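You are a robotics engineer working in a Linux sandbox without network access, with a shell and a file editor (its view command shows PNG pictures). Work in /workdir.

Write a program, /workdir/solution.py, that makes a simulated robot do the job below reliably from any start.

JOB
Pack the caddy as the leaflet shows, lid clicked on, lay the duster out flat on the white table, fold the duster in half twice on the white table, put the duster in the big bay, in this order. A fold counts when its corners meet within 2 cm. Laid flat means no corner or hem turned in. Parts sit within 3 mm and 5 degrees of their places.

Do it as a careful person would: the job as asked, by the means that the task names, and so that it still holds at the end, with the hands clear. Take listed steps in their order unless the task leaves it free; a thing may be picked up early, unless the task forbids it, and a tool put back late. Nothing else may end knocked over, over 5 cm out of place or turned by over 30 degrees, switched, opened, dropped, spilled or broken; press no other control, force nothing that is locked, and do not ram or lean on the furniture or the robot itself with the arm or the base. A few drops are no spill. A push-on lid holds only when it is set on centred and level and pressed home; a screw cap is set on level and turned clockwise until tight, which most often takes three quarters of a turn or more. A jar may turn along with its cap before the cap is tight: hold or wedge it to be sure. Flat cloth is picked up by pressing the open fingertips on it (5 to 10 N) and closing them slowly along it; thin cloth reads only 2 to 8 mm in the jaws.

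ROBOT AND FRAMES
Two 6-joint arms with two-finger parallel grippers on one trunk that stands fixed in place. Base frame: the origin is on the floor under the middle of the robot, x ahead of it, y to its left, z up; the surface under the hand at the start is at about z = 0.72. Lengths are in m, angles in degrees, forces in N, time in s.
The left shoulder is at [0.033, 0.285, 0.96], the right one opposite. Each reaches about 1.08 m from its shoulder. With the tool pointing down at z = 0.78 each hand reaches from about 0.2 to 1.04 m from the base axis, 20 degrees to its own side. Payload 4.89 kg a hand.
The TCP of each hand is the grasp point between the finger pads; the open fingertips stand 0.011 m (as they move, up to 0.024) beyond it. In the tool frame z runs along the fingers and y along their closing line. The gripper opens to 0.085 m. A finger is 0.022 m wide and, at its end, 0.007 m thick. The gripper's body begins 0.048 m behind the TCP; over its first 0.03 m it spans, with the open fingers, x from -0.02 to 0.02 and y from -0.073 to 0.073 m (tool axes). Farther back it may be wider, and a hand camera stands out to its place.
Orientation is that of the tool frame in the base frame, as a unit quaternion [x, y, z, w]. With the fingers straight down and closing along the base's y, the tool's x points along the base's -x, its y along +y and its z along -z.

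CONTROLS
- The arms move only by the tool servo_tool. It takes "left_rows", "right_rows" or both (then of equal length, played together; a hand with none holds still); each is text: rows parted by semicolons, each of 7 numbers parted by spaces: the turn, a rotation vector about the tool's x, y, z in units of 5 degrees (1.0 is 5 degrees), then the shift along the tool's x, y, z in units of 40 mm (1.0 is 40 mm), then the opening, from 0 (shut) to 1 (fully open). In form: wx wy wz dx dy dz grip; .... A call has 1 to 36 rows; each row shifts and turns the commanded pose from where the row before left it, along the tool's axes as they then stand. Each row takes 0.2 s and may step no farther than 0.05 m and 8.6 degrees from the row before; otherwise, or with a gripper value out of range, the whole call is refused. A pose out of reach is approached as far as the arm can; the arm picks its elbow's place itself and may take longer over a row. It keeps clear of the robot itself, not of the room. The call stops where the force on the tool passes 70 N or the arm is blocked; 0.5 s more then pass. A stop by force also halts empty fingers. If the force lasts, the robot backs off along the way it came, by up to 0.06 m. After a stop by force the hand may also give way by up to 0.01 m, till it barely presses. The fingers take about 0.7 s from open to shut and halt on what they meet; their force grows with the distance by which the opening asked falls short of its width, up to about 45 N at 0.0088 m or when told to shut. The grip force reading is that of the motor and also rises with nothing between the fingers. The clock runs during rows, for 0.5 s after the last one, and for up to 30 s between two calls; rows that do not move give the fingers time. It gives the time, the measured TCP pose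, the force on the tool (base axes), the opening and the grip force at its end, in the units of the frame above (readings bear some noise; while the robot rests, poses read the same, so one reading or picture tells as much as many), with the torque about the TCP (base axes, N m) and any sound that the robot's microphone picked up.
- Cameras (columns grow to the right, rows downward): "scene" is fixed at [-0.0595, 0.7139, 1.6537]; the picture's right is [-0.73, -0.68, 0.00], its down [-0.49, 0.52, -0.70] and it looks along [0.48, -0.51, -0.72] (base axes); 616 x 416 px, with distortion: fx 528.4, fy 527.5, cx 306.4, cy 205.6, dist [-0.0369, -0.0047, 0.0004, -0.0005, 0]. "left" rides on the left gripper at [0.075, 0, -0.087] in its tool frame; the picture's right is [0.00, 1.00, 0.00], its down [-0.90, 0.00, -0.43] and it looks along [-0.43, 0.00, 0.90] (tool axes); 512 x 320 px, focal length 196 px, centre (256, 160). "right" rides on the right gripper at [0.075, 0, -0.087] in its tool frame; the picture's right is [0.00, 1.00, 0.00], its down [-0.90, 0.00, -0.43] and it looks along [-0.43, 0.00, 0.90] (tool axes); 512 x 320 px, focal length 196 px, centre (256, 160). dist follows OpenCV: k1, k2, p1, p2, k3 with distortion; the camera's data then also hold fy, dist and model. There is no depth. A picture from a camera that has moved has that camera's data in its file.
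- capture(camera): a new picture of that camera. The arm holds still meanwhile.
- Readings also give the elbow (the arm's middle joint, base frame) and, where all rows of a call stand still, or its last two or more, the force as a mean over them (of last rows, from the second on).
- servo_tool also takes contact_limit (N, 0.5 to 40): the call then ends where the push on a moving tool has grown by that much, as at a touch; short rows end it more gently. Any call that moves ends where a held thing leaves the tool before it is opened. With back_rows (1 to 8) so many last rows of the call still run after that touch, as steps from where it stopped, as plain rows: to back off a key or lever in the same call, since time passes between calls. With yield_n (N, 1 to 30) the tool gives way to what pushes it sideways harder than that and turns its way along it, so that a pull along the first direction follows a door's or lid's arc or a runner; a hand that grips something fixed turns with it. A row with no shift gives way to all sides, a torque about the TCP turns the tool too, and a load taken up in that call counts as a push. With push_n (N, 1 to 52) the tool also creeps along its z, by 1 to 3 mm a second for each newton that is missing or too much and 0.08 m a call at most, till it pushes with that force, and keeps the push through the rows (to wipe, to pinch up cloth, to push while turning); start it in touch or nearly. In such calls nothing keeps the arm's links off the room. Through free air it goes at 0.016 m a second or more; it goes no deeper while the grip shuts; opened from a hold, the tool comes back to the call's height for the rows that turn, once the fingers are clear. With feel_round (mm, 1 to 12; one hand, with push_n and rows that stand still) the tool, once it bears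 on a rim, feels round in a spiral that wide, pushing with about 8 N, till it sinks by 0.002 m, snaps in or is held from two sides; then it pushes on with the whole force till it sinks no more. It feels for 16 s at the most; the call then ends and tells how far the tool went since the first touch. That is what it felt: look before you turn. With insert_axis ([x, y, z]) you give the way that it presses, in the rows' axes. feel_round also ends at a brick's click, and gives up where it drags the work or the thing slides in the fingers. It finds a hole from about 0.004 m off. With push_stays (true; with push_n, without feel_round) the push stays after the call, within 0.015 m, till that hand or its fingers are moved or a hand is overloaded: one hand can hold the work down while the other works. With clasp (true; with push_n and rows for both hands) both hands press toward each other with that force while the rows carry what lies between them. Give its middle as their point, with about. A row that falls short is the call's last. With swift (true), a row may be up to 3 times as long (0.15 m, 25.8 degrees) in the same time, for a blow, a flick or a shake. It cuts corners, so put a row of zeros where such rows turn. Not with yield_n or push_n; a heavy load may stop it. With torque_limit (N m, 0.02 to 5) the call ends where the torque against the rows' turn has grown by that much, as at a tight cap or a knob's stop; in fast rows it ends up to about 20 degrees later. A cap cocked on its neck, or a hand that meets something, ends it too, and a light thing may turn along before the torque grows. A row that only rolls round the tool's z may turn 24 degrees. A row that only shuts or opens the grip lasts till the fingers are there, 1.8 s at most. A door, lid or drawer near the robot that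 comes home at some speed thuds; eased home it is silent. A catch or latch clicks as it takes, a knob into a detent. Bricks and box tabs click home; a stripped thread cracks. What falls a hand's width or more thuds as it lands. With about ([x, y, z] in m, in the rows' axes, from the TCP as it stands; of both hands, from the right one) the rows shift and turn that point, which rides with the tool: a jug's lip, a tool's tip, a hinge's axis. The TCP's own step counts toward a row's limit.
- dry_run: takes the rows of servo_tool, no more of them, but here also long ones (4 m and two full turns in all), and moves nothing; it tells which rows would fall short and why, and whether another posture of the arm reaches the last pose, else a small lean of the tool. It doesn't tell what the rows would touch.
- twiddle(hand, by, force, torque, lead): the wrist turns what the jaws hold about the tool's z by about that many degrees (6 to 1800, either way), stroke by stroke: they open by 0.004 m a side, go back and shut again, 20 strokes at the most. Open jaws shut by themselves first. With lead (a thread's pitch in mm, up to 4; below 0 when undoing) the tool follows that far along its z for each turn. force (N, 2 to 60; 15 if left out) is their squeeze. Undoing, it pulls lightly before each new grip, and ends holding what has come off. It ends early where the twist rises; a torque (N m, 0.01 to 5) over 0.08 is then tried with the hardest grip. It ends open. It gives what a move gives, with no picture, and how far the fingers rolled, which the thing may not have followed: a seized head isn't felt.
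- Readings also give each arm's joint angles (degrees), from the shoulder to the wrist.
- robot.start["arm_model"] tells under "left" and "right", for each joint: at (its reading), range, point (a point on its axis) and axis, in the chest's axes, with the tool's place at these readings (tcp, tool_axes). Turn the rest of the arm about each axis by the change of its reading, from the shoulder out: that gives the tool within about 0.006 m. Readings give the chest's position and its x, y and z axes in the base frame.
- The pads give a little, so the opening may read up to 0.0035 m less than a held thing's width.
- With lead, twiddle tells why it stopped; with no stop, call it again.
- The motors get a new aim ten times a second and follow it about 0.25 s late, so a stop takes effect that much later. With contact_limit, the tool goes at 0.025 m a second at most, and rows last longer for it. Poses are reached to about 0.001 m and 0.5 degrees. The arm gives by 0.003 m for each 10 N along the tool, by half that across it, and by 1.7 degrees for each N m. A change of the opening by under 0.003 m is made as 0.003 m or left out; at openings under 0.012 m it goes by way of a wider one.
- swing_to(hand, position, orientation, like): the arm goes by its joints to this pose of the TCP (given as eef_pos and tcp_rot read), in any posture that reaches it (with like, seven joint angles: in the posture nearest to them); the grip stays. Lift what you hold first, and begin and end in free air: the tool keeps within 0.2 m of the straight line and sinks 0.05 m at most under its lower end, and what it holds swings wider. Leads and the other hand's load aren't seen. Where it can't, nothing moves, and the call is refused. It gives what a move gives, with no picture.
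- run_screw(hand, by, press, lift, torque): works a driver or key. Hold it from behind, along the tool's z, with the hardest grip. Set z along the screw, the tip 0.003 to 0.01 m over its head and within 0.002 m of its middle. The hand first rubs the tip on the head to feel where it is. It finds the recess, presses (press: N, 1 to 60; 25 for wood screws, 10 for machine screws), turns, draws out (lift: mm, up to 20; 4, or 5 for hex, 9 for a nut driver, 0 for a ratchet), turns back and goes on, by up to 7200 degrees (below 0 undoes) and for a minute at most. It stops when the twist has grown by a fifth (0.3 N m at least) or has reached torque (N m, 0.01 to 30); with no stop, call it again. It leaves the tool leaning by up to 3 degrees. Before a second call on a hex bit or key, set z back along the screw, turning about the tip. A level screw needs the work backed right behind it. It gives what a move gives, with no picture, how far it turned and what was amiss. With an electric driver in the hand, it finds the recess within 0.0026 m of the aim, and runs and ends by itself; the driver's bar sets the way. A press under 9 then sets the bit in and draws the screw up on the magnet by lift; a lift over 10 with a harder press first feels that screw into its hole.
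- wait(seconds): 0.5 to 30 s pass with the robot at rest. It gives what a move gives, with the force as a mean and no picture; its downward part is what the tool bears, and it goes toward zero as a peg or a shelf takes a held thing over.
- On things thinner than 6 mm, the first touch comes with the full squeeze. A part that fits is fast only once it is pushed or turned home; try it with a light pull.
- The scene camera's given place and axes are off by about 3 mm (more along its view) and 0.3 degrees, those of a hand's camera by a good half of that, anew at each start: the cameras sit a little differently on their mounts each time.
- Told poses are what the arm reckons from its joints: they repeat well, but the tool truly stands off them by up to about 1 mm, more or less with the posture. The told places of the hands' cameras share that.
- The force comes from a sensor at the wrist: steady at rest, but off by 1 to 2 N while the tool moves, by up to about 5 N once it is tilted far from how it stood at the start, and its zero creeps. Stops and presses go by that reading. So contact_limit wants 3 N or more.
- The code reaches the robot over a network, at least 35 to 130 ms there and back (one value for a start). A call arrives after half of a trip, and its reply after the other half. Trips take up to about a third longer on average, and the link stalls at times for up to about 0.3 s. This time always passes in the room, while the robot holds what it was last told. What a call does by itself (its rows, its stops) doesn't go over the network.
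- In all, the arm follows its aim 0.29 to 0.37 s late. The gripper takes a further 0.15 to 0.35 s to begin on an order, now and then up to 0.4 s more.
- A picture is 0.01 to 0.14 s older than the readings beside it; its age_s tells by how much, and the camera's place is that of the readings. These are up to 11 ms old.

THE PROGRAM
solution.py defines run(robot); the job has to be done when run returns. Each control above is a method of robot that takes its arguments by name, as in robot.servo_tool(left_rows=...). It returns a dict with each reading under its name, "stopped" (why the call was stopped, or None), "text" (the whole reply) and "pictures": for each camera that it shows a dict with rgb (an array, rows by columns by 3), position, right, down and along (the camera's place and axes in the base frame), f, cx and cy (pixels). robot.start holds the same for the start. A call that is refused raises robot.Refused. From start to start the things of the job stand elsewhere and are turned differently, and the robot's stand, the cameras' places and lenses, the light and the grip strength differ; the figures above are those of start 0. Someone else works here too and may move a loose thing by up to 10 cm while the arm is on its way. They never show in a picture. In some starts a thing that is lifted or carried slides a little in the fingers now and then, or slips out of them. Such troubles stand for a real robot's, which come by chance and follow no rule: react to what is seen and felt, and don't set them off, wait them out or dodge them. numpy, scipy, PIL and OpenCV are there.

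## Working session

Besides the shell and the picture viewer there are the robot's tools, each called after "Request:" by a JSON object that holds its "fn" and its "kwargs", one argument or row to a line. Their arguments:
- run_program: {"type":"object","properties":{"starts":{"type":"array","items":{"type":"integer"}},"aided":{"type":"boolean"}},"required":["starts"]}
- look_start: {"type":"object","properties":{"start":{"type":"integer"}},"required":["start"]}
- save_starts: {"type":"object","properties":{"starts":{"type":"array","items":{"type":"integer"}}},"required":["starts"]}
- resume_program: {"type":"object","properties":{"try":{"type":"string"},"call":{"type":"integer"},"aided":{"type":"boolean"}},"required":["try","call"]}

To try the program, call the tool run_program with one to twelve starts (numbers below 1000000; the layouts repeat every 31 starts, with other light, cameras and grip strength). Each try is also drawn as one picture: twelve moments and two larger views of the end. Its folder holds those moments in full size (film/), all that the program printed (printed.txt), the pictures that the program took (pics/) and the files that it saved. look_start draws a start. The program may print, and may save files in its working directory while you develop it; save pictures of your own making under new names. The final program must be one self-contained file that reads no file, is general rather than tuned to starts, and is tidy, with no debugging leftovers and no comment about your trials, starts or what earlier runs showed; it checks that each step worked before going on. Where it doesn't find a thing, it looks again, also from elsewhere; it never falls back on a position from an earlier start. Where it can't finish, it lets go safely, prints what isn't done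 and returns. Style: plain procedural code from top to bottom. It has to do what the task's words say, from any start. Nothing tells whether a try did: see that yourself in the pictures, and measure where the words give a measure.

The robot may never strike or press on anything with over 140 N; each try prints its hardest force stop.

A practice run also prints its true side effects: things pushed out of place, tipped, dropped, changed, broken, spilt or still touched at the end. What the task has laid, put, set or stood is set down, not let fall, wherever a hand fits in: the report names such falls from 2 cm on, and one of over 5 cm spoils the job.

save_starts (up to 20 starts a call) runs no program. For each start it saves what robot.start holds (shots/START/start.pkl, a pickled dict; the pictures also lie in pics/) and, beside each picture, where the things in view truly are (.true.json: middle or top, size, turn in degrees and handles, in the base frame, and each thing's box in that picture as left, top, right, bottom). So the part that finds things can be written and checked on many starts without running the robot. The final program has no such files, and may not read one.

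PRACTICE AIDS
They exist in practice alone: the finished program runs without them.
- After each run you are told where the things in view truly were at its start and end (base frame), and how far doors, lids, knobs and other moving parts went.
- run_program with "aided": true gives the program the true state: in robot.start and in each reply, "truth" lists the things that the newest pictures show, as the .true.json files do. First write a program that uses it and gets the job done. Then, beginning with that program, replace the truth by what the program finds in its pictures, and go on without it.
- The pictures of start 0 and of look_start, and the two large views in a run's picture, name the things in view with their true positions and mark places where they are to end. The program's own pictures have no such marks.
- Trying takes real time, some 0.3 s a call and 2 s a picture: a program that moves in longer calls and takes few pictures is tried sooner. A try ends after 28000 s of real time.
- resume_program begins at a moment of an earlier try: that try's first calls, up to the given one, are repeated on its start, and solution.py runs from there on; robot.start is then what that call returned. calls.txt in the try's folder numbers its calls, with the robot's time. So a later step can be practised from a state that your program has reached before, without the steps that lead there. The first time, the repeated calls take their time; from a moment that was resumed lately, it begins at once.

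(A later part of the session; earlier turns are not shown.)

```bash
cd /workdir && cat src/d_packing.py; cat dev/x6.py; cat dev/wrap.py; cat dev/env.py; cat dev/build.py
```

```text
# ---------------------------------------------------------------- finding the way among the things

PACKER = "left"


def gripper_balls(p, gap):
    """The hand as balls: their middles in the base frame and their radii."""
    half, tip = gap / 2, tip_length(gap)
    balls = [(x, side * (half + 0.004), z, 0.004) for x in (-0.007, 0.0, 0.007) for side in (-1, 1) for z in (tip - 0.004, tip - 0.018)]
    balls += [(0.0, side * y, z, radius) for side in (-1, 1) for y, z, radius in
              ((half + 0.011, tip - 0.036, 0.013), (half / 2 + 0.034, -0.04, 0.016), (0.053, -0.066, 0.02), (0.018, -0.066, 0.02))]
    balls += [(0.0, 0.0, -0.11, 0.042)] + [(0.08, y, -0.1, 0.02) for y in (-0.02, 0.02)]
    balls = np.array(balls)
    return p[:3] + balls[:, :3] @ axes(p).T, balls[:, 3]


def clearance(middles, radii, beside):
    """The least gap between the balls and the known things, other than those named."""
    things = []
    for name, place in now["places"].items():
        if name == "caddy":
            things += [(place, CADDY_SIZE, PLATE_Z, False),
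                       (np.append(in_base(place, BAY_MIDDLE), place[2]), (0.23, CADDY_SIZE[1]), WALL_Z, False)]
        elif name == "holder":
            things.append((place, HOLDER_SIZE, HOLDER_Z, False))
        elif name not in beside:
            part = PARTS[name]
            things.append((place, part["size"], now["feet"][name] + part["height"], part["round"]))
    least = 1.0
    for place, size, top, rounded in things:
        local = spun(middles[:, :2] - place[:2], -place[2])
        aside = np.linalg.norm(local, axis=1) - size[0] / 2 if rounded else np.linalg.norm(np.maximum(np.abs(local) - np.array(size) / 2, 0), axis=1)
        least = min(least, (np.hypot(np.maximum(aside, 0), np.maximum(middles[:, 2] - top, 0)) - radii).min())
    if now.get("heap") is not None:
        aside = np.linalg.norm(middles[:, None, :2] - now["heap"], axis=2).min(1)
        least = min(least, (np.hypot(aside, np.maximum(middles[:, 2] - 0.745, 0)) - radii).min() + 0.006)
    return least


def way_round(a, b):
    """The level stations from pose a to pose b that keep the hand away from the leaflet behind the caddy."""
    caddy = now["places"]["caddy"]
    local = [spun(p[:2] - caddy[:2], -caddy[2]) for p in (a, b)]
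    if max(local[0][0], local[1][0]) < 0.1 or max(local[0][1], local[1][1]) < -0.2:
        return [a, b]
    corner = in_base(caddy, [0.05, min(local[0][1], local[1][1])])
    return [a, np.concatenate([corner, (a[2:] + b[2:]) / 2]), b]


def travel(robot, p, **options):
    """Bring the empty packing hand to a pose, over the top of everything on the table."""
    here = where(PACKER)
    z = max(0.86, here[2], p[2])
    stations = way_round(at_height(here, z), at_height(p, z)) if length(here[:2] - p[:2]) > 0.03 else []
    go(robot, {PACKER: [leaned_to_reach(PACKER, station) for station in stations] + [p]}, rest=1, **options)


def look_over(robot, spot, height=0.45):
    p = viewpoint(PACKER, np.array(spot, float), height)
    here = where(PACKER)
    go(robot, {PACKER: [leaned_to_reach(PACKER, at_height(here, max(here[2], min(p[2], 1.05)))), p],
               "right": [at_height(where("right"), max(1.0, where("right")[2])), rest_pose("right")]}, rest=1, opening=FULL_OPEN)
    return snap(robot, PACKER)


# ---------------------------------------------------------------- looking for things

def find_caddy(robot):
    """Find the caddy from high above, and give the views that were taken."""
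    views = []
    for spot in ((0.44, 0.12), (0.68, 0.08), (0.6, 0.35), (0.6, -0.15)):
        views.append(look_over(robot, spot))
        place = find_thing(views, "caddy", (0.25, -0.3), (1.0, 0.7), (4, 2)) if len(views) > 1 else None
        if place is not None:
            now["places"]["caddy"] = place
            return views
    raise Trouble("the caddy is not to be seen")


def find_parts(robot, names, views=()):
    """Find loose things from high above, looking from more places while any is missing."""
    caddy, views, missing = now["places"]["caddy"], list(views), list(names)
    if len(views) < 2 or caddy[0] > 0.6:
        views.append(look_over(robot, caddy[:2] + [0.12, -0.24]))
    for spot in ((-0.08, -0.24), (0.2, -0.3), (0.0, -0.45), (0.0, 0.0), None):
        for name in list(missing):
            place = find_thing(views, name, caddy[:2] + [-0.2, -0.6], caddy[:2] + [0.38, -0.11], (3, 2))
            if place is not None:
                missing.remove(name)
                note_place(views, name, place)
        if not missing:
            outline = duster_outline(views, caddy[:2] + [0.0, -0.46])
            now["heap"] = None if outline is None else outline[::10]
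            return
        if spot:
            views = views[-1:] + [look_over(robot, caddy[:2] + spot, 0.4)]
    raise Trouble("the %s is not to be seen" % missing[0])


def note_place(views, name, place):
    if name == "holder":
        fill_holder(views, place)
    else:
        now["places"][name], now["feet"][name] = place, TABLE_Z


def caddy_views(views, held=()):
    hiding = [standing_solid(name, 0.003) for name in now["packed"]] + list(held)
    return [covered(view, hiding) for view in views]


def learn_camera(robot):
    """See the pockets from three sides, which tells how the hand's camera really sits on its mount."""
    for _ in range(3):
        caddy = now["places"]["caddy"]
        views = []
        for yaw in (-80, 0, 100):
            travel(robot, pose(in_base(caddy, [-0.1, -0.01]), 0.82, yaw))
            views.append(snap(robot, PACKER))
        fit = fit_outlines(caddy_views(views), caddy, outline_model("caddy"), (10, 5, 2, 2), ["mount"])
        log("MOUNT", fit["mount"], fit["match"], fit["place"])  # dev
        if fit["match"] > 0.8:
            now["places"]["caddy"], now["mount"][PACKER] = fit["place"], now["mount"][PACKER] + fit["mount"]
            return
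        find_caddy(robot)
    raise Trouble("the caddy's pockets do not show clearly")


# ---------------------------------------------------------------- taking a part

def plan_grasp(name):
    """The pose and opening for taking a part, clear of its neighbours and with the least lean."""
    part, place = PARTS[name], now["places"][name]
    thick = part["size"][1]
    period = 10 if part["round"] else 90 if name == "stick" else 180
    options = []
    for yaw in np.arange(-3, 4) * 90 if name == "cork" else np.arange(-270, 271, period):
        yaw += 0 if part["round"] else wrap(place[2], 180)
        p = level_pose(PACKER, place[:2], now["feet"][name] + part["grip"], yaw, thick)
        if p is None or not -110 <= yaw <= 150 or (name == "cork" and abs(wrap(yaw - place[2], 180)) > 45):
            continue
        for spare in (0.024, 0.012):
            gap = min(FULL_OPEN, thick + spare)
            room = min(clearance(*gripper_balls(raised(p, up), gap), [name]) for up in (0.0, 0.015))
            cost = abs(yaw - 20) / 200 + length(p[4:]) / 25 + max(0.0, 0.008 - room) / 0.003 + (0.024 - spare) * 40
            options.append((cost, p, gap))
    if not options:
        raise Trouble("the %s is out of reach" % name)
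    return min(options, key=lambda option: option[0])[1:]


def hover_over(name, p):
    return leaned_to_reach(PACKER, at_height(p, max(p[2] + 0.03, now["feet"][name] + PARTS[name]["height"] + 0.042)))


def look_closely(robot, name):
    """Hover over a part till it is seen right under the hand. Gives the pose and opening to take it."""
    slim = name in ("brush", "stick")
    for _ in range(6):
        p, _ = plan_grasp(name)
        over, views = hover_over(name, p), []
        for yaw in (math.copysign(65, 40 - p[3]), 0)[not slim:]:
            travel(robot, leaned_to_reach(PACKER, over + [0, 0, 0, yaw, 0, 0]), opening=FULL_OPEN)
            views.append(snap(robot, PACKER))
        sought = "holder" if name in now["in holder"] else name
        if sought in TOPS:
            spot = now["places"][sought][:2]
            place = find_thing(views[-1:], sought, spot - 0.14, spot + 0.14, (7, 3, 2))
            if place is None:
                find_parts(robot, [sought])
                continue
            note_place(views, sought, place)
        if slim:
            fit = fit_outlines(views, now["places"][name], outline_model(name, now["feet"][name]), (4, 2, 2))
            log("SLIM", name, fit["place"] - now["places"][name], fit["match"])  # dev
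            if fit["match"] < 0.55:
                continue
            now["places"][name][:2] = fit["place"][:2]
        p, gap = plan_grasp(name)
        if length(p[:2] - over[:2]) < 0.012:
            return p, gap
    raise Trouble("the %s does not show clearly" % name)


def holds(name):
    return abs(width(PACKER) - PARTS[name]["size"][1]) < 0.004


def take(robot, name):
    """Grip a part. Gives the hand's pose as it would be if the part stood at the origin, heading along x."""
    for _ in range(4):
        p, gap = look_closely(robot, name)
        top = now["feet"][name] + PARTS[name]["height"]
        go(robot, {PACKER: [hover_over(name, p), at_height(p, max(p[2], top + 0.03))]}, opening=gap, rest=1)
        if not move(robot, {PACKER: p}, contact_limit=5, rest=1):
            set_jaws(robot, [PACKER], max(0.0, PARTS[name]["size"][1] - 0.012), 3)
            move(robot, {PACKER: where(PACKER)}, opening=0.0)
            if holds(name):
                grip, place = where(PACKER), now["places"][name]
                across = toward(grip[3] + 90)
                foot = place[:2] + across * ((grip[:2] - place[:2]) @ across + now["jaws off"])
                return pose(spun(grip[:2] - foot, -grip[3]), grip[2] - now["feet"][name], 0.0, spun(grip[4:], -grip[3]))
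        set_jaws(robot, [PACKER], gap)
        move(robot, {PACKER: hover_over(name, where(PACKER))})
    raise Trouble("the %s could not be gripped" % name)


# ---------------------------------------------------------------- putting a part in

def holding_at(hold, place, z):
    """The hand's pose that puts the foot of the held part at a place."""
    return pose(in_base(place, hold[:2]), z + hold[2], place[2], spun(hold[4:], place[2]))


def held_foot(hold, p):
    return np.append(p[:2] - spun(hold[:2], p[3]), p[3]), p[2] - hold[2]


def carry(robot, name, hold, goal):
    """Carry the held part to a pose, as low as the things on the way allow. Tells whether it is still held."""
    part, here = PARTS[name], where(PACKER)
    rim = solid(part["size"], (0.0,), part["round"])[::5 if part["round"] else 1]
    for z in np.arange(max(here[2], goal[2]), 0.9, 0.008):
        stations = way_round(at_height(here, z), at_height(goal, z))
        room = []
        for p in np.vstack([np.linspace(a, b, 25) for a, b in zip(stations, stations[1:])]):
            place, foot = held_foot(hold, p)
            room.append(min(clearance(*gripper_balls(p, part["size"][1]), [name]), clearance(in_base(place, rim + [0, 0, foot]), 0.0, [name])))
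        if min(room) > 0.008:
            break
    stopped = move(robot, {PACKER: stations[0]}, speed=0.1) or move(robot, {PACKER: stations[1:] + [goal]}, speed=0.15, rest=1)
    if stopped and holds(name):
        go(robot, {PACKER: [at_height(where(PACKER), z), at_height(goal, z), goal]}, speed=0.1, rest=1)
    return holds(name)


def aim(robot, name, hold):
    """Hold the part over its seat and see the two together. Gives the hold and the pose that seats it, or None."""
    part = PARTS[name]
    about = [0, 0, -90 if name == "stick" else 0]
    for _ in range(3):
        over = holding_at(hold, seat_of(name) + about, part["rest"] + (0.022 if name == "lid" else 0.038))
        if not carry(robot, name, hold, over):
            return None
        view = snap(robot, PACKER)
        place, foot = held_foot(hold, view["pose"])
        if name in ("tin", "lid"):
            fit = fit_outlines([view], place, outline_model(name, foot), (9, 4, 2), ["rise"])
            log("HELD", name, fit["place"][:2] - place[:2], fit["rise"], fit["match"])  # dev
            if fit["match"] > 0.7:
                off = spun(fit["place"][:2] - place[:2], -place[2])
                hold = hold - [*off, fit["rise"], 0, 0, 0]
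                now["jaws off"] = np.clip(now["jaws off"] + off[1], -0.002, 0.002)
        views = caddy_views([view], [in_base(place, part_solid(name, foot, 0.004))])
        fit = fit_outlines(views, now["places"]["caddy"], outline_model("caddy"), (9, 4, 2))
        log("CADDY", fit["place"] - now["places"]["caddy"], fit["match"])  # dev
        if fit["match"] > 0.7:
            now["places"]["caddy"] = fit["place"]
            now["places"].update({packed: seat_of(packed) for packed in now["packed"]})
            return hold, holding_at(hold, seat_of(name) + about, part["rest"])
        go(robot, {PACKER: raised(over, 0.16)}, rest=1)
        spot = now["places"]["caddy"][:2]
        place, foot = held_foot(hold, where(PACKER))
        view = covered(snap(robot, PACKER), [in_base(place, part_solid(name, foot, 0.004))])
        place = find_thing([view], "caddy", spot - 0.14, spot + 0.14, (8, 4, 2))
        if place is not None:
            now["places"]["caddy"] = place
            now["places"].update({packed: seat_of(packed) for packed in now["packed"]})
    raise Trouble("the caddy does not show clearly")


def lower_in(robot, name, seated):
    """Lower the held part into its seat, feeling round if it meets the rim. Tells whether it went down all the way."""
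    rim = 0.007 if name == "lid" else PLATE_Z - FLOOR_Z
    go(robot, {PACKER: raised(seated, rim + 0.004)}, speed=0.08, rest=1)
    settle(robot, PACKER, raised(seated, rim + 0.004))
    move(robot, {PACKER: raised(seated, -0.003)}, contact_limit=5)
    for radius in (2, 5):
        log("DEPTH", name, where(PACKER)[:3] - seated[:3])  # dev
        if where(PACKER)[2] - seated[2] < 0.003 or not holds(name):
            break
        down = (axes(where(PACKER)).T @ [0.0, 0.0, -1.0]).tolist()
        play(robot, {PACKER: [(where(PACKER), 0.0)] * 2}, push_n=12, feel_round=radius, insert_axis=down)
    return where(PACKER)[2] - seated[2] < 0.003 and holds(name)


def release(robot, name, foot):
    """Open the jaws a little and draw them up off the part."""
    now["feet"][name] = foot
    set_jaws(robot, [PACKER], PARTS[name]["size"][1] + 0.008)
    move(robot, {PACKER: hover_over(name, where(PACKER))}, speed=0.12)
    set_jaws(robot, [PACKER], FULL_OPEN)


def set_aside(robot, name, hold, spot):
    """Stand the held part on the table, to take it anew."""
    move(robot, {PACKER: raised(where(PACKER), 0.022)}, speed=0.05)
    place = np.append(spot[:2], 0.0 if name in ("brush", "stick") else spot[2])
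    if carry(robot, name, hold, holding_at(hold, place, TABLE_Z + 0.025)):
        move(robot, {PACKER: holding_at(hold, place, TABLE_Z - 0.002)}, contact_limit=4)
        now["places"][name] = place
        release(robot, name, TABLE_Z)


def sits_right(robot, name):
    """Look at a part that was just let go in its seat."""
    view = snap(robot, PACKER)
    fit = fit_outlines([view], seat_of(name), outline_model(name, PARTS[name]["rest"]), (5, 2))
    log("SITS", name, fit["place"] - seat_of(name), fit["match"])  # dev
    return fit["match"] > 0.35 and length(fit["place"][:2] - seat_of(name)[:2]) < 0.004


def press_lid(robot):
    """Press the lid home with the shut fingertips. Tells whether it clicked."""
    top = PARTS["lid"]["rest"] + PARTS["lid"]["height"]
    p = tips_pose(seat_of("lid")[:2], top + 0.003, 0.0, (0.0, 0.0), 0.0)
    go(robot, {PACKER: raised(p, 0.015)}, opening=0.0, rest=2)
    for push in (28, 40):
        go(robot, {PACKER: p}, speed=0.08)
        play(robot, {PACKER: [(p, 0.0)] * 10}, push_n=push)
        move(robot, {PACKER: raised(p, 0.015)}, speed=0.08)
        if now["clicks"]:
            return True
    return False


def pack(robot, name):
    for _ in range(4):
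        hold = take(robot, name)
        came_from = np.append(now["places"][name][:2], where(PACKER)[3])
        now["in holder"].discard(name)
        now.setdefault("spare", came_from)
        now["clicks"] = 0
        aimed = aim(robot, name, hold)
        if aimed is None:
            log("SLIPPED", name)  # dev
            move(robot, {PACKER: raised(where(PACKER), 0.08)}, opening=FULL_OPEN)
            snap(robot, PACKER)  # dev
            raise Trouble("the %s slipped" % name)
        hold, seated = aimed
        if not lower_in(robot, name, seated):
            set_aside(robot, name, hold, now["spare"] if name in ("brush", "stick") else came_from)
            continue
        now["places"][name] = seat_of(name)
        release(robot, name, PARTS[name]["rest"])
        if not sits_right(robot, name):
            raise Trouble("the %s does not sit in its place" % name)
        if name != "lid" or press_lid(robot):
            now["packed"].append(name)
            return
    raise Trouble("the %s would not go into its place" % name)


def pack_caddy(robot):
    views = find_caddy(robot)
    find_parts(robot, ("holder", "cork", "tin", "lid"), views)
    learn_camera(robot)
    for name in PARTS:
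        pack(robot, name)
def probe(robot):
    for x, y in ((0.29, 0.28), (0.29, 0.36), (0.29, 0.44), (0.25, 0.21), (0.33, 0.44)):
        for lean in (0, -8, -16):
            p = pose([x, y], 0.755, 0, (lean, 0)); a = where('left'); m = at_height(p, 0.9)
            r = robot.dry_run(left_rows=row_text(a, m, 0.05) + ';' + row_text(m, p, 0.05))
            log('PROBE', x, y, lean, np.array(arm_stretch('left', p)))
def run(robot):
    begin(robot)
    if abs(robot.start['left_eef_pos'][0] - 0.6511) < 0.001: probe(robot)
    pack_caddy(robot)
    travel(robot, pose(in_base(now['places']['caddy'], [-0.115, 0]), 0.87)); snap(robot, 'left')
    print('packed')


# ---- development only
import pickle, traceback, time as _time
_log = open('log.txt', 'w')
_views = []
TRUTH = {}
def log(*a):
    print(*[np.round(x, 4).tolist() if isinstance(x, np.ndarray) else (round(x, 4) if isinstance(x, float) else x) for x in a], file=_log, flush=True)
def print_(*a):
    log('PRINT', *a); print(*a)
class Logged:
    def __init__(self, robot):
        self.robot = robot; self.start = robot.start; self.Refused = robot.Refused; self.n = 0
        for t in robot.start.get('truth', []): TRUTH[t['name']] = t
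    def __getattr__(self, name):
        def call(**kw):
            r = getattr(self.robot, name)(**kw)
            self.n += 1
            for t in r.get('truth', []): TRUTH[t['name']] = t
            who = '<'.join(f.name for f in traceback.extract_stack()[-2:-7:-1] if f.name not in ('play', 'move', 'go', 'run', '<module>', '_run', 'snap'))
            if name == 'capture':
                d = [t for t in r.get('truth', []) if t['name'] == 'duster']
                log('#%d' % self.n, 'capture', len(_views), kw['camera'], who, *([d[0]['own_corners'], d[0]['lies_open'], d[0]['top_z']] if d else []))
            else:
                s = ''
                for h in HANDS:
                    if h + '_rows' in kw or (name != 'servo_tool' and h + '_eef_pos' in r):
                        if h + '_eef_pos' not in r: continue
                        p = pose_from_axes(np.array(r[h + '_eef_pos']), Rotation.from_quat(r[h + '_tcp_rot']).as_matrix(), 0)
                        s += ' %s%d[%.4f %.4f %.4f|%.1f %.1f %.1f] F%s w%.4f' % (h[0].upper(), kw.get(h + '_rows', '').count(';') + 1, *p, r[h + '_force'], r[h + '_grip_width'])
                extra = [l for l in r['text'].split('\n') if not l.startswith(('clock', 'left_', 'right_', 'chest', 'left joints', 'right joints'))]
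                log('#%d' % self.n, r.get('clock'), who, {k: v for k, v in kw.items() if not k.endswith('_rows')} or '', s, *extra)
            return r
        return call
_snap = snap
def snap(robot, hand):
    v = _snap(robot, hand)
    _views.append({**{k: x for k, x in v.items() if k not in ('colour', 'free', 'rgb')}, 'png': cv2.imencode('.png', v['rgb'])[1], 'truth': dict(TRUTH), 'call': robot.n,
                   'who': [f.name for f in traceback.extract_stack()[-2:-7:-1]]})
    return v
_run = run
def run(robot):
    try:
        _run(Logged(robot))
    except Exception:
        log(traceback.format_exc()); print(traceback.format_exc().splitlines()[-1][:200])
    finally:
        pickle.dump(_views, open('views.pkl', 'wb'))
import glob,pickle,sys,json,os
sys.path.insert(0,'/workdir/dev')
from mont import mont
def log(*a): pass
for f in sorted(glob.glob('/workdir/src/*.py')): exec(compile(open(f).read(),f,'exec'))
now['shoulder']={h:np.array([0.06,0.42*SIDE[h],0.96]) for h in HANDS}
def views(run):
    V=pickle.load(open(run+'/views.pkl','rb'))
    for v in V:
        v['rgb']=cv2.imdecode(v['png'],1); v['free']=gripper_free(v); v['colour']=balanced(v)
    return V
def runs(n): return sorted(glob.glob('/workdir/runs/%03d_*'%n),key=lambda d:(len(d),d))
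def show(colour):
    return np.ascontiguousarray(np.clip(colour[::-1,::-1,::-1]*200,0,255).astype(np.uint8))
def px(grid,p):
    c=(np.asarray(p)[:2]-grid['low'])/grid['cell']
    return (int(round(grid['shape'][1]-1-c[1])),int(round(grid['shape'][0]-1-c[0])))
import sys,glob
parts=[a for a in sys.argv[1:] if a!='final']
src=sorted(glob.glob('/workdir/src/*.py'))
s=''.join(open(f).read() for f in src)
if 'final' in sys.argv:
    s=''.join(l for l in s.splitlines(True) if not l.rstrip().endswith('# dev'))
else:
    s+=''.join('\n\n'+open(f).read() for f in parts)+open('/workdir/dev/wrap.py').read()
open('/workdir/solution.py','w').write(s)
compile(s,'solution.py','exec')
```

```bash
cd /workdir && cat src/e_duster_look.py src/f_duster.py; cat dev/x4.py dev/vc.py dev/pk.py
```

```text
# ---------------------------------------------------------------- seeing the duster

DUSTER_SIDE = 0.32
CLOTH_Z = TABLE_Z + 0.002


def yellowness(colour):
    """About 0 on the table and 1 on the duster."""
    red, green, blue = np.moveaxis(colour, -1, 0)
    depth = (green - blue) / (green + blue + 0.05)
    hue = (red - green) / np.maximum(red - blue, 0.02)
    return np.clip(depth / 0.6, 0, 1) * np.clip((0.5 - hue) / 0.1, 0, 1)


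def duster_outline(views, middle, half=0.36):
    """The duster's outline on the table as points 1 mm apart, anticlockwise; None if it does not show."""
    grid = make_grid(middle - half, middle + half, 0.001)
    least, seen = np.ones(grid["shape"], np.float32), np.zeros(grid["shape"], bool)
    for view in views:
        colour, shown = from_above(view, grid, CLOTH_Z)
        least = np.where(shown, np.minimum(least, yellowness(colour)), least)
        seen |= shown
    mask = (cv2.GaussianBlur(least * seen, (0, 0), 1.0) > 0.4).astype(np.uint8)
    contours = cv2.findContours(mask, cv2.RETR_EXTERNAL, cv2.CHAIN_APPROX_NONE)[0]
    if not contours or max(map(cv2.contourArea, contours)) < 5000:
        return None
    contour = max(contours, key=cv2.contourArea)
    points = ndimage.gaussian_filter1d(grid_places(grid, contour[:, 0, ::-1]), 1.5, axis=0, mode="wrap")
    points = points if signed_area(points) > 0 else points[::-1]
    closed = np.vstack([points, points[:1]])
    run = np.concatenate([[0], np.cumsum(np.linalg.norm(np.diff(closed, axis=0), axis=1))])
    return np.stack([np.interp(np.arange(0, run[-1], 0.001), run, c) for c in closed.T], 1)


def signed_area(points):
    following = np.roll(points, -1, axis=0)
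    return 0.5 * float(np.sum(points[:, 0] * following[:, 1] - points[:, 1] * following[:, 0]))


def fit_line(points):
    """A line's middle, its direction from the first point to the last, and the worst misfit."""
    middle = points.mean(0)
    direction = np.linalg.svd(points - middle, full_matrices=False)[2][0]
    direction = direction * np.sign(direction @ (points[-1] - points[0]))
    return middle, direction, float(np.abs((points - middle) @ leftward(direction)).max())


def crossing(a, along_a, b, along_b):
    return a + along_a * ((b - a) @ leftward(along_b)) / (along_a @ leftward(along_b))


def outline_corners(outline):
    """The outline's points that jut out, each with its angle, its bluntness and its two hems."""
    count = len(outline)
    before, after = np.roll(outline, 16, axis=0) - outline, np.roll(outline, -16, axis=0) - outline
    angles = np.degrees(np.arctan2(after[:, 0] * before[:, 1] - after[:, 1] * before[:, 0], (after * before).sum(1))) % 360
    corners = []
    for i in np.flatnonzero((angles == ndimage.minimum_filter1d(angles, 25, mode="wrap")) & (angles < 150)):
        sides = [outline[(i + way * np.arange(min(320, count // 2))) % count] for way in (1, -1)]
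        lines = [fit_line(side[4:28]) for side in sides]
        angle = (heading(lines[1][1]) - heading(lines[0][1])) % 360
        if not 15 < angle < 160:
            continue
        tip = crossing(*lines[0][:2], *lines[1][:2])
        hems = [next((n for n in range(20, len(side), 5) if fit_line(side[4:n])[2] > 0.0025), len(side)) / 1000 for side in sides]
        corners.append({"index": i, "point": outline[i], "tip": tip, "angle": angle, "out": -unit(lines[0][1] + lines[1][1]),
                        "blunt": float(np.linalg.norm(outline - tip, axis=1).min()), "crooked": max(lines[0][2], lines[1][2]),
                        "hems": hems, "ways": [lines[0][1], lines[1][1]]})
    return corners


def fit_sheet(outline):
    """The four-sided figure that the outline follows, and how far the cloth falls short of it."""
    box = cv2.boxPoints(cv2.minAreaRect(outline.astype(np.float32))).astype(float)
    corners = box if signed_area(box) > 0 else box[::-1]
    for band in (0.03, 0.012, 0.006):
        lines = []
        for a, b in zip(corners, np.roll(corners, -1, axis=0)):
            along, across = (outline - a) @ unit(b - a) / length(b - a), (outline - a) @ leftward(unit(b - a))
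            near = (along > 0.1) & (along < 0.9) & (np.abs(across) < band)
            lines.append(fit_line(outline[near][np.argsort(along[near])])[:2] if near.sum() > 30 else (a, unit(b - a)))
        fitted = np.array([crossing(*lines[i - 1], *lines[i]) for i in range(4)])
        if np.abs(fitted - corners).max() < 0.04:
            corners = fitted
    following = np.roll(corners, -1, axis=0)
    hems = [a + np.linspace(0.15, 0.85, 30)[:, None] * (b - a) for a, b in zip(corners, following)]
    return {"corners": corners, "middle": corners.mean(0), "sides": np.linalg.norm(following - corners, axis=1),
            "area": signed_area(outline), "outline": outline,
            "corner gaps": np.array([np.linalg.norm(outline - c, axis=1).min() for c in corners]),
            "hem gaps": np.array([np.linalg.norm(outline[:, None] - hem, axis=2).min(0).max() for hem in hems])}


# ---------------------------------------------------------------- handling cloth
# A grip is where to pinch: {"at": the middle of the jaws, "out": the way they close, "gap": their opening}.

def plan_carry(grips, goal, across, apart=0.0):
    """Poses to take the grips, one a hand, and turn them till the line from the right one to the left one
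    heads `across`, with their middle at `goal`. Gives None where the arms cannot do that."""
    line = grips["left"]["at"] - grips["right"]["at"]
    spin = wrap(across - heading(line))
    if abs(wrap(heading(line) - 90)) > 112:
        return None
    plan = {"spin": spin, "cost": abs(spin) / 90}
    for hand, grip in grips.items():
        lean = -SIDE[hand] * unit(line) * apart
        end = goal + SIDE[hand] * toward(across) * length(line) / 2
        options = []
        for yaw in wrap(heading(grip["out"]) - 90, 180) + np.array([-180, 0, 180]):
            start = level_pose(hand, grip["at"], TABLE_Z + 0.007, yaw, grip["gap"], lean)
            finish = level_pose(hand, end, TABLE_Z + 0.005, yaw + spin, 0.0, spun(lean, spin))
            facing = -SIDE[hand] * toward(yaw) @ unit(line) < -0.3 and length(line) < 0.2
            if start is not None and finish is not None and not facing:
                options.append((max(abs(yaw), abs(yaw + spin)) / 180 + length(start[4:] - lean) / 15, start))
        if not options:
            return None
        cost, plan[hand] = min(options, key=lambda option: option[0])
        plan["cost"] += cost
    return plan


def hover(robot, poses, gaps):
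    """Bring the hands over their poses, open as far as their grips want."""
    now["opening"].update(gaps)
    routes = {hand: [at_height(p, max(0.88, where(hand)[2] - 0.15)), raised(p, 0.07)] for hand, p in poses.items()}
    for hand in HANDS:
        if hand not in poses and miss(hand, rest_pose(hand)) > 0.02:
            routes[hand] = [at_height(where(hand), max(1.0, where(hand)[2])), rest_pose(hand)]
    go(robot, routes)


def pinch(robot, hand, p, gap):
    """Press the open fingertips on the cloth and close them slowly. Tells whether cloth is between them."""
    go(robot, {hand: p}, opening=gap, speed=0.15)
    closing = [(p, gap * (1 - k / PINCH_ROWS)) for k in range(1, PINCH_ROWS + 1)]
    play(robot, {hand: [(p, gap)] * 4 + closing}, push_n=PINCH_PUSH)
    move(robot, {hand: raised(where(hand), 0.006)}, rest=1)
    log("PINCH", hand, gap, PINCH_ROWS, PINCH_PUSH, width(hand))  # dev
    return width(hand) > 0.001


def spread(robot, hand, out, gap):
    """Undo a pinch: press the fingertips down and open them, the outer one smoothing the cloth outward."""
    p = where(hand)
    opening = [(shifted(p, out * gap / 2 * k / 4), gap * k / 4) for k in range(1, 5)]
    play(robot, {hand: [(p, 0.0)] * 3 + opening}, push_n=SPREAD_PUSH)
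    move(robot, {hand: raised(where(hand), 0.03)})


def let_go(robot, hands, way, gap=0.04):
    """Open the jaws just over the table, the leading finger moving on along `way`, and rise."""
    paths = {}
    for hand in hands:
        p = where(hand)
        paths[hand] = [(shifted(p, way * gap / 2 * k / 3), gap * k / 3) for k in range(1, 4)]
        paths[hand] += [(raised(paths[hand][-1][0], rise), gap) for rise in (0.0, 0.01, 0.03, 0.06)]
    play(robot, paths)


def carry_pose(hand, xy, z, yaw, lean):
    return leaned_to_reach(hand, tips_pose(xy, z, yaw, lean, 0.0))


def lay_by_two(robot, goal, across, way, hang, span, apart=0.0, stretch=False):
    """Lift what the two hands hold till it hangs, then draw it down onto the table along `way`, to `goal`."""
    line = (tips("left") - tips("right"))[:2]
    middle = (tips("left") + tips("right"))[:2] / 2
    yaws = {hand: where(hand)[3] - heading(line) for hand in HANDS}

    def both(centre, z, angle, distance, placing=False):
        poses = {}
        for hand in HANDS:
            side = SIDE[hand] * toward(angle)
            spot = (centre + side * distance / 2, z, yaws[hand] + angle)
            poses[hand] = level_pose(hand, *spot, 0.0, -side * apart) if placing else None
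            if poses[hand] is None:
                poses[hand] = carry_pose(hand, *spot, -side * apart)
        return poses

    def through(stations, **options):
        go(robot, {hand: [station[hand] for station in stations] for hand in HANDS}, **options)

    top, start = TABLE_Z + hang + 0.02, goal - way * (hang + 0.06)
    first, spin = heading(line), wrap(across - heading(line))
    slack = min(length(line), span) - 0.004
    through([both(middle, TABLE_Z + hang * 0.8, first, slack)]
            + [both(middle + (start - middle) * k, top, first + spin * k, slack) for k in (0.34, 0.67, 1.0)], speed=0.18)
    across = first + spin
    if stretch:
        move(robot, both(start, top, across, span - 0.012), rest=1)
        move(robot, both(start, top, across, span + 0.04), contact_limit=3)
        span = length((tips("left") - tips("right"))[:2]) - 0.004
        log("SPAN", span)  # dev
    if min(width(hand) for hand in HANDS) < 0.0005:
        raise Trouble("the duster slipped")
    through([both(start, top, across, span), both(goal - way * 0.035, TABLE_Z + 0.014, across, span, True),
             both(goal, TABLE_Z + 0.006, across, span, True)], speed=0.14)


def corner_grip(corner, gap):
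    return {"at": corner["point"] - corner["out"] * (CORNER_INSET + gap / 2), "out": corner["out"], "gap": gap}


def take_grips(robot, plan, grips):
    hover(robot, {hand: plan[hand] for hand in grips}, {hand: grip["gap"] for hand, grip in grips.items()})
    for hand, grip in grips.items():
        if not pinch(robot, hand, plan[hand], grip["gap"]):
            raise Trouble("the pinch caught nothing")


def drop_everything(robot):
    """Put down whatever cloth is held, where it hangs, and lift the hands."""
    holding = [hand for hand in HANDS if 0.0005 < width(hand) and now["opening"][hand] < 0.001]
    if holding:
        move(robot, {hand: raised(where(hand), min(0.0, TABLE_Z + 0.02 - tips(hand)[2])) for hand in holding}, speed=0.15)
    set_jaws(robot, HANDS, 0.05, 2)
    move(robot, {hand: at_height(where(hand), max(0.86, where(hand)[2])) for hand in HANDS})


# ---------------------------------------------------------------- laying the duster out

def look_at_duster(robot):
    middle = now["duster"]
    for height in (0.46, 0.46, 0.58):
        look = viewpoint("right", middle, height)
        routes = {"left": rest_pose("left"), "right": look}
        go(robot, {hand: [at_height(where(hand), max(where(hand)[2], 0.92)), p] for hand, p in routes.items()},
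           opening=FULL_OPEN, rest=1)
        outline = duster_outline([snap(robot, "right")], middle, 0.4)
        if outline is not None:
            found = (outline.min(0) + outline.max(0)) / 2
            now["duster"] = found
            if abs(found[0] - middle[0]) + np.ptp(outline[:, 0]) / 2 < 0.5 * height:
                return outline
            middle = found
    if outline is None:
        raise Trouble("the duster is not to be seen")
    return outline


def corner_doubt(corner):
    """Near 0 for a clean corner of the duster; larger where it looks more like the end of a fold."""
    return abs(corner["angle"] - 90) / 20 + corner["blunt"] / 0.004 + corner["crooked"] / 0.002


def hem_pairs(outline, corners):
    """Pairs of corners that look like the two ends of one hem, each with its doubt."""
    pairs = []
    for a in corners:
        for b in corners:
            steps = (b["index"] - a["index"]) % len(outline)
            chord = b["point"] - a["point"]
            if not (0.245 < length(chord) < 0.32 and steps < 400):
                continue
            walk = np.roll(outline, -a["index"], axis=0)
            inward = leftward(unit(chord))
            bulge = (walk[:steps] - a["point"]) @ inward
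            squareness = [abs(wrap(heading(leg) - heading(inward))) for leg in
                          (fit_line(walk[-70:-15][::-1])[1], fit_line(walk[steps + 15:steps + 70])[1])]
            doubt = (abs(length(chord) - 0.295) / 0.015 + max(0.0, -bulge.min() - 0.004) / 0.008 + max(0.0, bulge.max() - 0.004) / 0.02
                     + sum(max(0.0, angle - 4) for angle in squareness) / 12 + (corner_doubt(a) + corner_doubt(b)) / 4)
            ends = [dict(a, out=unit(-unit(chord) - inward)), dict(b, out=unit(unit(chord) - inward))]
            pairs.append((doubt, ends, -inward))
    return sorted(pairs, key=lambda pair: pair[0])


def plan_lay(grips, normal, hang, lead):
    """The cheaper way to hold two grips and draw the cloth down with `normal` leading, onto the work spot."""
    plans = []
    for left, right in (grips, grips[::-1]):
        held = {"left": left, "right": right}
        way = np.array([math.copysign(1.0, -leftward(left["at"] - right["at"]) @ normal), 0.0])
        goal = now["spot"] + way * lead - [0.0, max(0.0, length(left["at"] - right["at"]) - 0.26) / 2]
        plan = plan_carry(held, goal, 90.0)
        if plan:
            plans.append(dict(plan, grips=held, way=way, goal=goal, hang=hang))
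    return min(plans, key=lambda plan: plan["cost"]) if plans else None


def lay_as_planned(robot, plan, span, stretch):
    take_grips(robot, plan, plan["grips"])
    now["duster"] = now["spot"]
    lay_by_two(robot, plan["goal"], 90.0, plan["way"], plan["hang"], span, stretch=stretch)
    for hand, grip in plan["grips"].items():
        spread(robot, hand, spun(grip["out"], plan["spin"]), grip["gap"] + SPREAD_MORE)


def drag_out(robot, grip):
    """Lift the duster by one corner till it hangs, and draw it out along the table."""
    way = np.array([0.0, -1.0])
    goal = now["spot"] + [0.03, -0.23]
    spin = wrap(heading(way) - heading(grip["out"]))
    options = []
    for yaw in wrap(heading(grip["out"]) - 90, 180) + np.array([-180, 0, 180]):
        start = level_pose("right", grip["at"], TABLE_Z + 0.008, yaw, grip["gap"])
        if start is not None:
            options.append((abs(yaw), start, 180.0 * round(wrap(yaw + spin) / 180)))
    if not options:
        raise Trouble("the duster is out of reach")
    _, start, yaw = min(options, key=lambda option: option[0])
    yaw = math.copysign(150.0, start[3]) if yaw else 0.0
    take_grips(robot, {"right": start}, {"right": grip})
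    now["duster"] = goal - way * 0.17
    top = carry_pose("right", goal - way * 0.45, TABLE_Z + 0.41, yaw, (0, 0))
    go(robot, {"right": [at_height(where("right"), 0.98), top]})
    go(robot, {"right": [carry_pose("right", goal - way * 0.04, TABLE_Z + 0.016, yaw, (0, 0)),
                         carry_pose("right", goal, TABLE_Z + 0.006, yaw, (0, 0))]}, speed=0.16)
    spread(robot, "right", toward(yaw + 90) * math.copysign(1.0, toward(yaw + 90) @ way), grip["gap"] + SPREAD_MORE)


def plan_skew_lay(outline, corners, gap):
    """For a duster drawn out along a diagonal: hold one end, and a hem a little way from the other end."""
    if len(corners) < 2:
        return None
    ends = max(((a, b) for a in corners for b in corners), key=lambda pair: length(pair[0]["point"] - pair[1]["point"]))
    if length(ends[0]["point"] - ends[1]["point"]) < 0.35:
        return None
    plans = []
    for held, far in (ends, ends[::-1]):
        for side, way in enumerate((1, -1)):
            reach = int(1000 * np.clip(far["hems"][side] - 0.015, 0.05, 0.09))
            middle, along, _ = fit_line(outline[(far["index"] + way * np.arange(reach - 12, reach + 12)) % len(outline)])
            out = -way * leftward(along)
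            grips = [corner_grip(held, gap), corner_grip({"point": middle, "out": out}, gap)]
            normal = leftward(unit(grips[0]["at"] - grips[1]["at"]))
            plan = plan_lay(grips, normal * math.copysign(1.0, normal @ out), 0.22, 0.11)
            if plan:
                plans.append((plan["cost"] / 4 + corner_doubt(far) - reach / 20, plan))
    return min(plans, key=lambda plan: plan[0])[1] if plans else None


def is_flat(sheet):
    return (np.abs(sheet["sides"] - DUSTER_SIDE).max() < 0.013 and sheet["corner gaps"].max() < 0.012
            and sheet["hem gaps"].max() < 0.008)


def lay_out_flat(robot):
    last, gap = None, PINCH_GAP
    for _ in range(7):
        outline = look_at_duster(robot)
        sheet = fit_sheet(outline)
        log("SHEET", sheet["area"], sheet["sides"], sheet["corner gaps"], sheet["hem gaps"])  # dev
        if is_flat(sheet):
            return sheet
        corners = outline_corners(outline)
        try:
            plans = [(doubt, plan_lay([corner_grip(end, gap) for end in ends], normal, 0.27, 0.11))
                     for doubt, ends, normal in hem_pairs(outline, corners) if doubt < 4]
            plans = [(doubt + plan["cost"] / 3, plan) for doubt, plan in plans if plan]
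            skew = plan_skew_lay(outline, corners, gap) if last == "drag" else None
            log("CHOICE", [round(p[0], 1) for p in hem_pairs(outline, corners)], [round(p[0], 1) for p in plans], bool(skew))  # dev
            if plans:
                last = "lay"
                span = DUSTER_SIDE - 1.41 * (CORNER_INSET + gap)
                lay_as_planned(robot, min(plans, key=lambda plan: plan[0])[1], span, True)
            elif skew:
                last = "skew"
                lay_as_planned(robot, skew, length(skew["grips"]["left"]["at"] - skew["grips"]["right"]["at"]), False)
            else:
                last = "drag"
                middle = outline.mean(0)
                corner = min(corners, key=lambda c: corner_doubt(c) - length(c["point"] - middle) / 0.05)
                drag_out(robot, corner_grip(corner, gap + 0.006))
            gap = PINCH_GAP
        except Trouble as trouble:
            log("TROUBLE", trouble)  # dev
            drop_everything(robot)
            last, gap = None, min(gap + 0.01, 0.06)
    raise Trouble("the duster would not lie flat")


# ---------------------------------------------------------------- folding

def fold_in_half(robot, sheet, across, way, gap, apart):
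    """Pinch both ends of the middle line, lift till the halves hang together, and draw them down."""
    corners = sheet["corners"]
    middles = (corners + np.roll(corners, -1, axis=0)) / 2
    plans = []
    for i in range(4):
        if sheet["sides"][i] < sheet["sides"].max() - 0.05:
            continue
        line = unit(middles[i] - middles[i - 2])
        grips = {"left": {"at": middles[i] - line * 0.016, "out": leftward(line), "gap": gap},
                 "right": {"at": middles[i - 2] + line * 0.016, "out": leftward(line), "gap": gap}}
        goal = now["spot"] + way * 0.07
        plan = plan_carry(grips, goal, across, apart)
        if plan:
            plans.append(dict(plan, grips=grips, goal=goal))
    if not plans:
        raise Trouble("the duster's middle line is out of reach")
    plan = min(plans, key=lambda plan: plan["cost"])
    take_grips(robot, plan, plan["grips"])
    snap(robot, "left"); snap(robot, "right")  # dev
    span = length(plan["grips"]["left"]["at"] - plan["grips"]["right"]["at"])
    now["duster"] = now["spot"]
    lay_by_two(robot, plan["goal"], across, way, DUSTER_SIDE / 2 - gap / 2, span, apart)
    let_go(robot, HANDS, way)
def meet(tag):
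    K = np.array(TRUTH['duster']['own_corners'])
    log('MEET', tag, sorted(round(length(K[i] - K[j]) * 1000) for i in range(4) for j in range(i)), TRUTH['duster']['lies_open'], TRUTH['duster']['top_z'])
def site_from_truth():
    T = np.array(TRUTH['white table']['top']); near = T[0] - 0.304
    yl = min([TRUTH[n]['centre'][1] for n in ('little wax tin', 'cork block', 'red wax lid', 'brush holder') if n in TRUTH]) - 0.06
    now['spot'] = np.array([max(near + 0.19, 0.56), yl - 0.15]); now['duster'] = np.array(TRUTH['duster']['centre'][:2])
def run(robot):
    global PINCH_ROWS, PINCH_PUSH, PINCH_GAP, SPREAD_PUSH, SPREAD_MORE, CORNER_INSET
    begin(robot)
    seed = int(robot.start['pictures']['scene']['rgb'].astype(int).sum()); rng = np.random.default_rng(seed)
    PINCH_ROWS = int(rng.choice([4, 8])); PINCH_PUSH = 8; PINCH_GAP = float(rng.choice([0.034, 0.044])); SPREAD_PUSH = 4; SPREAD_MORE = 0.012; CORNER_INSET = 0.009
    log('PARAMS', PINCH_ROWS, PINCH_GAP)
    site_from_truth()
    sheet = lay_out_flat(robot); meet('flat')
    fold_in_half(robot, sheet, 165.0, toward(75), 0.05, 0.0)
    sheet = fit_sheet(look_at_duster(robot)); meet('fold1'); log("SHEET", sheet["area"], sheet["sides"], sheet["corner gaps"], sheet["hem gaps"])
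    fold_in_half(robot, sheet, 90.0, toward(180), 0.06, 14.0)
    sheet = fit_sheet(look_at_duster(robot)); meet('fold2'); log("SHEET", sheet["area"], sheet["sides"], sheet["corner gaps"], sheet["hem gaps"])
from env import *
# cloth views of a run: vc.py run [scale] [first] [last]
n=int(sys.argv[1]); sc=float(sys.argv[2]) if len(sys.argv)>2 else 0.55
rows=[]
for d in runs(n):
    ims=[]
    for i,v in enumerate(views(d)):
        if 'duster' not in v['truth'] or v['position'][2]<1.0: continue
        t=v['truth']['duster']; c=np.array(t['centre'][:2]); g=make_grid(c-[0.2,0.25],c+[0.2,0.25],0.001)
        im=show(from_above(v,g,CLOTH_Z)[0]); o=duster_outline([v],c)
        for k in t['own_corners']: cv2.circle(im,px(g,k),6,(0,0,255) if k[2]<0.7225 else (255,0,0),2)
        if o is not None:
            for k in outline_corners(o):
                if k['angle']<130: cv2.putText(im,'%d'%k['angle'],px(g,k['point']+k['out']*0.015+[-0.005,0.015]),0,0.6,(0,100,0),2)
        cv2.putText(im,'%s.%d %.2f'%(d.split('start')[1],i,t['lies_open']),(2,24),0,0.8,(0,0,0),2)
        ims.append(im)
    rows.append(ims)
w=max(map(len,rows)); mont([r[i] if i<len(r) else np.zeros_like(rows[0][0]) for r in rows for i in range(w)],'/workdir/view/a.png',w,sc)
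from env import *
TN = {'tin': 'little wax tin', 'lid': 'red wax lid', 'cork': 'cork block', 'brush': 'wax brush', 'stick': 'dark filler stick', 'caddy': 'polishing caddy', 'holder': 'brush holder'}
def tp(v,n):
    t=v['truth'][TN[n]]; return np.array([*t['centre'][:2], wrap(t['yaw']+90,180 if n!='caddy' else 360)])
def draw(v,place,model,reach=2,sc=3,box=None):
    im=cv2.resize(v['rgb'][:,:,::-1],None,fx=sc,fy=sc,interpolation=cv2.INTER_CUBIC)
    P,N,E,ok=find_edges(v,place,model,reach); Q=project(v,in_base(place,P))
    for q,e,o in zip(Q,E,ok):
        cv2.circle(im,tuple(np.round((q+.5)*sc-.5).astype(int)),0,(255,0,0),-1)
        if o: cv2.circle(im,tuple(np.round((e+.5)*sc-.5).astype(int)),0,(0,255,0),-1)
    return im if box is None else im[box[1]*sc:box[3]*sc,box[0]*sc:box[2]*sc]
```

```bash
cd /workdir && ls runs | tail -20; grep -A1 -B1 PROBE runs/012_start0/log.txt | cut -c1-330 | head -40; echo; tail -30 runs/012_start0/log.txt | cut -c1-260
```

```text
010_start14
010_start19
010_start2
010_start24
010_start25
010_start9
011_start0
011_start17
011_start20
011_start24
011_start29
011_start3
011_start41
011_start6
012_start0
012_start17
012_start20
012_start3
012_start30
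012_start43
#1 None probe<_run_code   left hand would fall short: row 2 (row 2: the arm would meet the robot's body; short by 0.03 m and 0.0 degrees; no clear posture reaches the last pose from here; it does with the tool turned by [-15.0, 0.0, 0.0] degrees about the base axes)
PROBE 0.29 0.28 0 [0.1384, 1.4599]
#2 None probe<_run_code   every row is in reach
PROBE 0.29 0.28 -8 [0.1744, 1.2632]
#3 None probe<_run_code   every row is in reach
PROBE 0.29 0.28 -16 [0.2105, 1.0909]
#4 None probe<_run_code   left hand would fall short: row 2 (row 2: the arm would meet the robot's body; short by 0.083 m and 0.0 degrees; another posture of the arm reaches the last pose)
PROBE 0.29 0.36 0 [0.103, -19.7413]
#5 None probe<_run_code   left hand would fall short: row 2 (row 2: the arm would meet the robot's body; short by 0.021 m and 0.0 degrees; no clear posture reaches the last pose from here; it does with the tool turned by [-11.0, 11.0, 1.0] degrees about the base axes)
PROBE 0.29 0.36 -8 [0.1438, -16.7672]
#6 None probe<_run_code   every row is in reach
PROBE 0.29 0.36 -16 [0.1831, -14.3212]
#7 None probe<_run_code   left hand would fall short: row 2 (row 2: the arm would meet the robot's body; short by 0.091 m and 0.0 degrees; another posture of the arm reaches the last pose)
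PROBE 0.29 0.44 0 [0.0953, -40.5125]
#8 None probe<_run_code   left hand would fall short: row 2 (row 2: the arm would meet the robot's body; short by 0.038 m and 0.0 degrees; no clear posture reaches the last pose from here; it does with the tool turned by [-15.0, 0.0, 2.0] degrees about the base axes)
PROBE 0.29 0.44 -8 [0.1365, -34.5713]
#9 None probe<_run_code   every row is in reach
PROBE 0.29 0.44 -16 [0.1759, -29.6957]
#10 None probe<_run_code   every row is in reach
PROBE 0.25 0.21 0 [0.1538, 19.6159]
#11 None probe<_run_code   every row is in reach
PROBE 0.25 0.21 -8 [0.1831, 17.1306]
#12 None probe<_run_code   every row is in reach
PROBE 0.25 0.21 -16 [0.2138, 14.8754]
#13 None probe<_run_code   left hand would fall short: row 2 (row 2: the arm would meet the robot's body; short by 0.027 m and 0.0 degrees; no clear posture reaches the last pose from here; it does with the tool turned by [-15.0, 0.0, 0.0] degrees about the base axes)
PROBE 0.33 0.44 0 [0.14, -33.9496]
#14 None probe<_run_code   every row is in reach
PROBE 0.33 0.44 -8 [0.18, -29.6884]
#15 None probe<_run_code   every row is in reach
PROBE 0.33 0.44 -16 [0.2188, -25.9393]
#16 3.9 look_over<find_caddy   L10[0.4982 0.1199 1.0709|0.1 -9.9 -0.0] F[0.6, 0.9, 0.3] w0.0852 R10[0.4497 -0.5695 1.0795|0.0 0.0 0.0] F[-0.1, 0.4, -0.4] w0.0852

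#52 92.2 take<pack<pack_caddy {'contact_limit': 5}  L2[0.2902 0.0295 0.7559|20.0 -0.2 -0.0] F[0.0, 0.5, 0.9] w0.0760
#53 94.3 set_jaws<take<pack<pack_caddy   L3[0.2902 0.0295 0.7560|20.0 -0.2 -0.0] F[0.1, 0.7, 1.4] w0.0501
#54 95.2 take<pack<pack_caddy   L1[0.2902 0.0295 0.7560|20.0 -0.2 -0.0] F[0.1, 0.7, 1.5] w0.0501
#55 96.7 carry<aim<pack   L4[0.2899 0.0300 0.8003|20.0 -0.2 -0.0] F[0.1, 0.2, -1.0] w0.0501
#56 99.6 carry<aim<pack   L11[0.2970 0.2798 0.8003|0.2 -0.1 0.3] F[-0.4, -0.2, -0.1] w0.0501
#57 capture 8 left aim<pack<pack_caddy [[0.506, -0.272, 0.721], [0.454, -0.365, 0.721], [0.537, -0.259, 0.735], [0.399, -0.083, 0.721]] 0.21 0.779
HELD tin [0.0004, -0.0003] -0.0009 1.0
CADDY [-0.0001, -0.0022, -0.1686] 0.6917
#58 101.8 aim<pack   L6[0.2961 0.2807 0.9605|-0.2 -0.2 -0.1] F[-0.7, 0.6, -0.6] w0.0501
#59 capture 9 left aim<pack<pack_caddy [[0.506, -0.272, 0.721], [0.454, -0.365, 0.721], [0.537, -0.259, 0.735], [0.399, -0.083, 0.721]] 0.21 0.779
Traceback (most recent call last):
  File "solution.py", line 1422, in run
    _run(Logged(robot))
    ~~~~^^^^^^^^^^^^^^^
  File "solution.py", line 1375, in run
    pack_caddy(robot)
    ~~~~~~~~~~^^^^^^^
  File "solution.py", line 965, in pack_caddy
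    pack(robot, name)
    ~~~~^^^^^^^^^^^^^
  File "solution.py", line 940, in pack
    aimed = aim(robot, name, hold)
  File "solution.py", line 849, in aim
    if not carry(robot, name, hold, over):
           ~~~~~^^^^^^^^^^^^^^^^^^^^^^^^^
  File "solution.py", line 837, in carry
    stopped = move(robot, {PACKER: stations[0]}, speed=0.1) or move(robot, {PACKER: stations[1:] + [goal]}, speed=0.15, rest=1)
                                   ^^^^^^^^
UnboundLocalError: cannot access local variable 'stations' where it is not associated with a value
```

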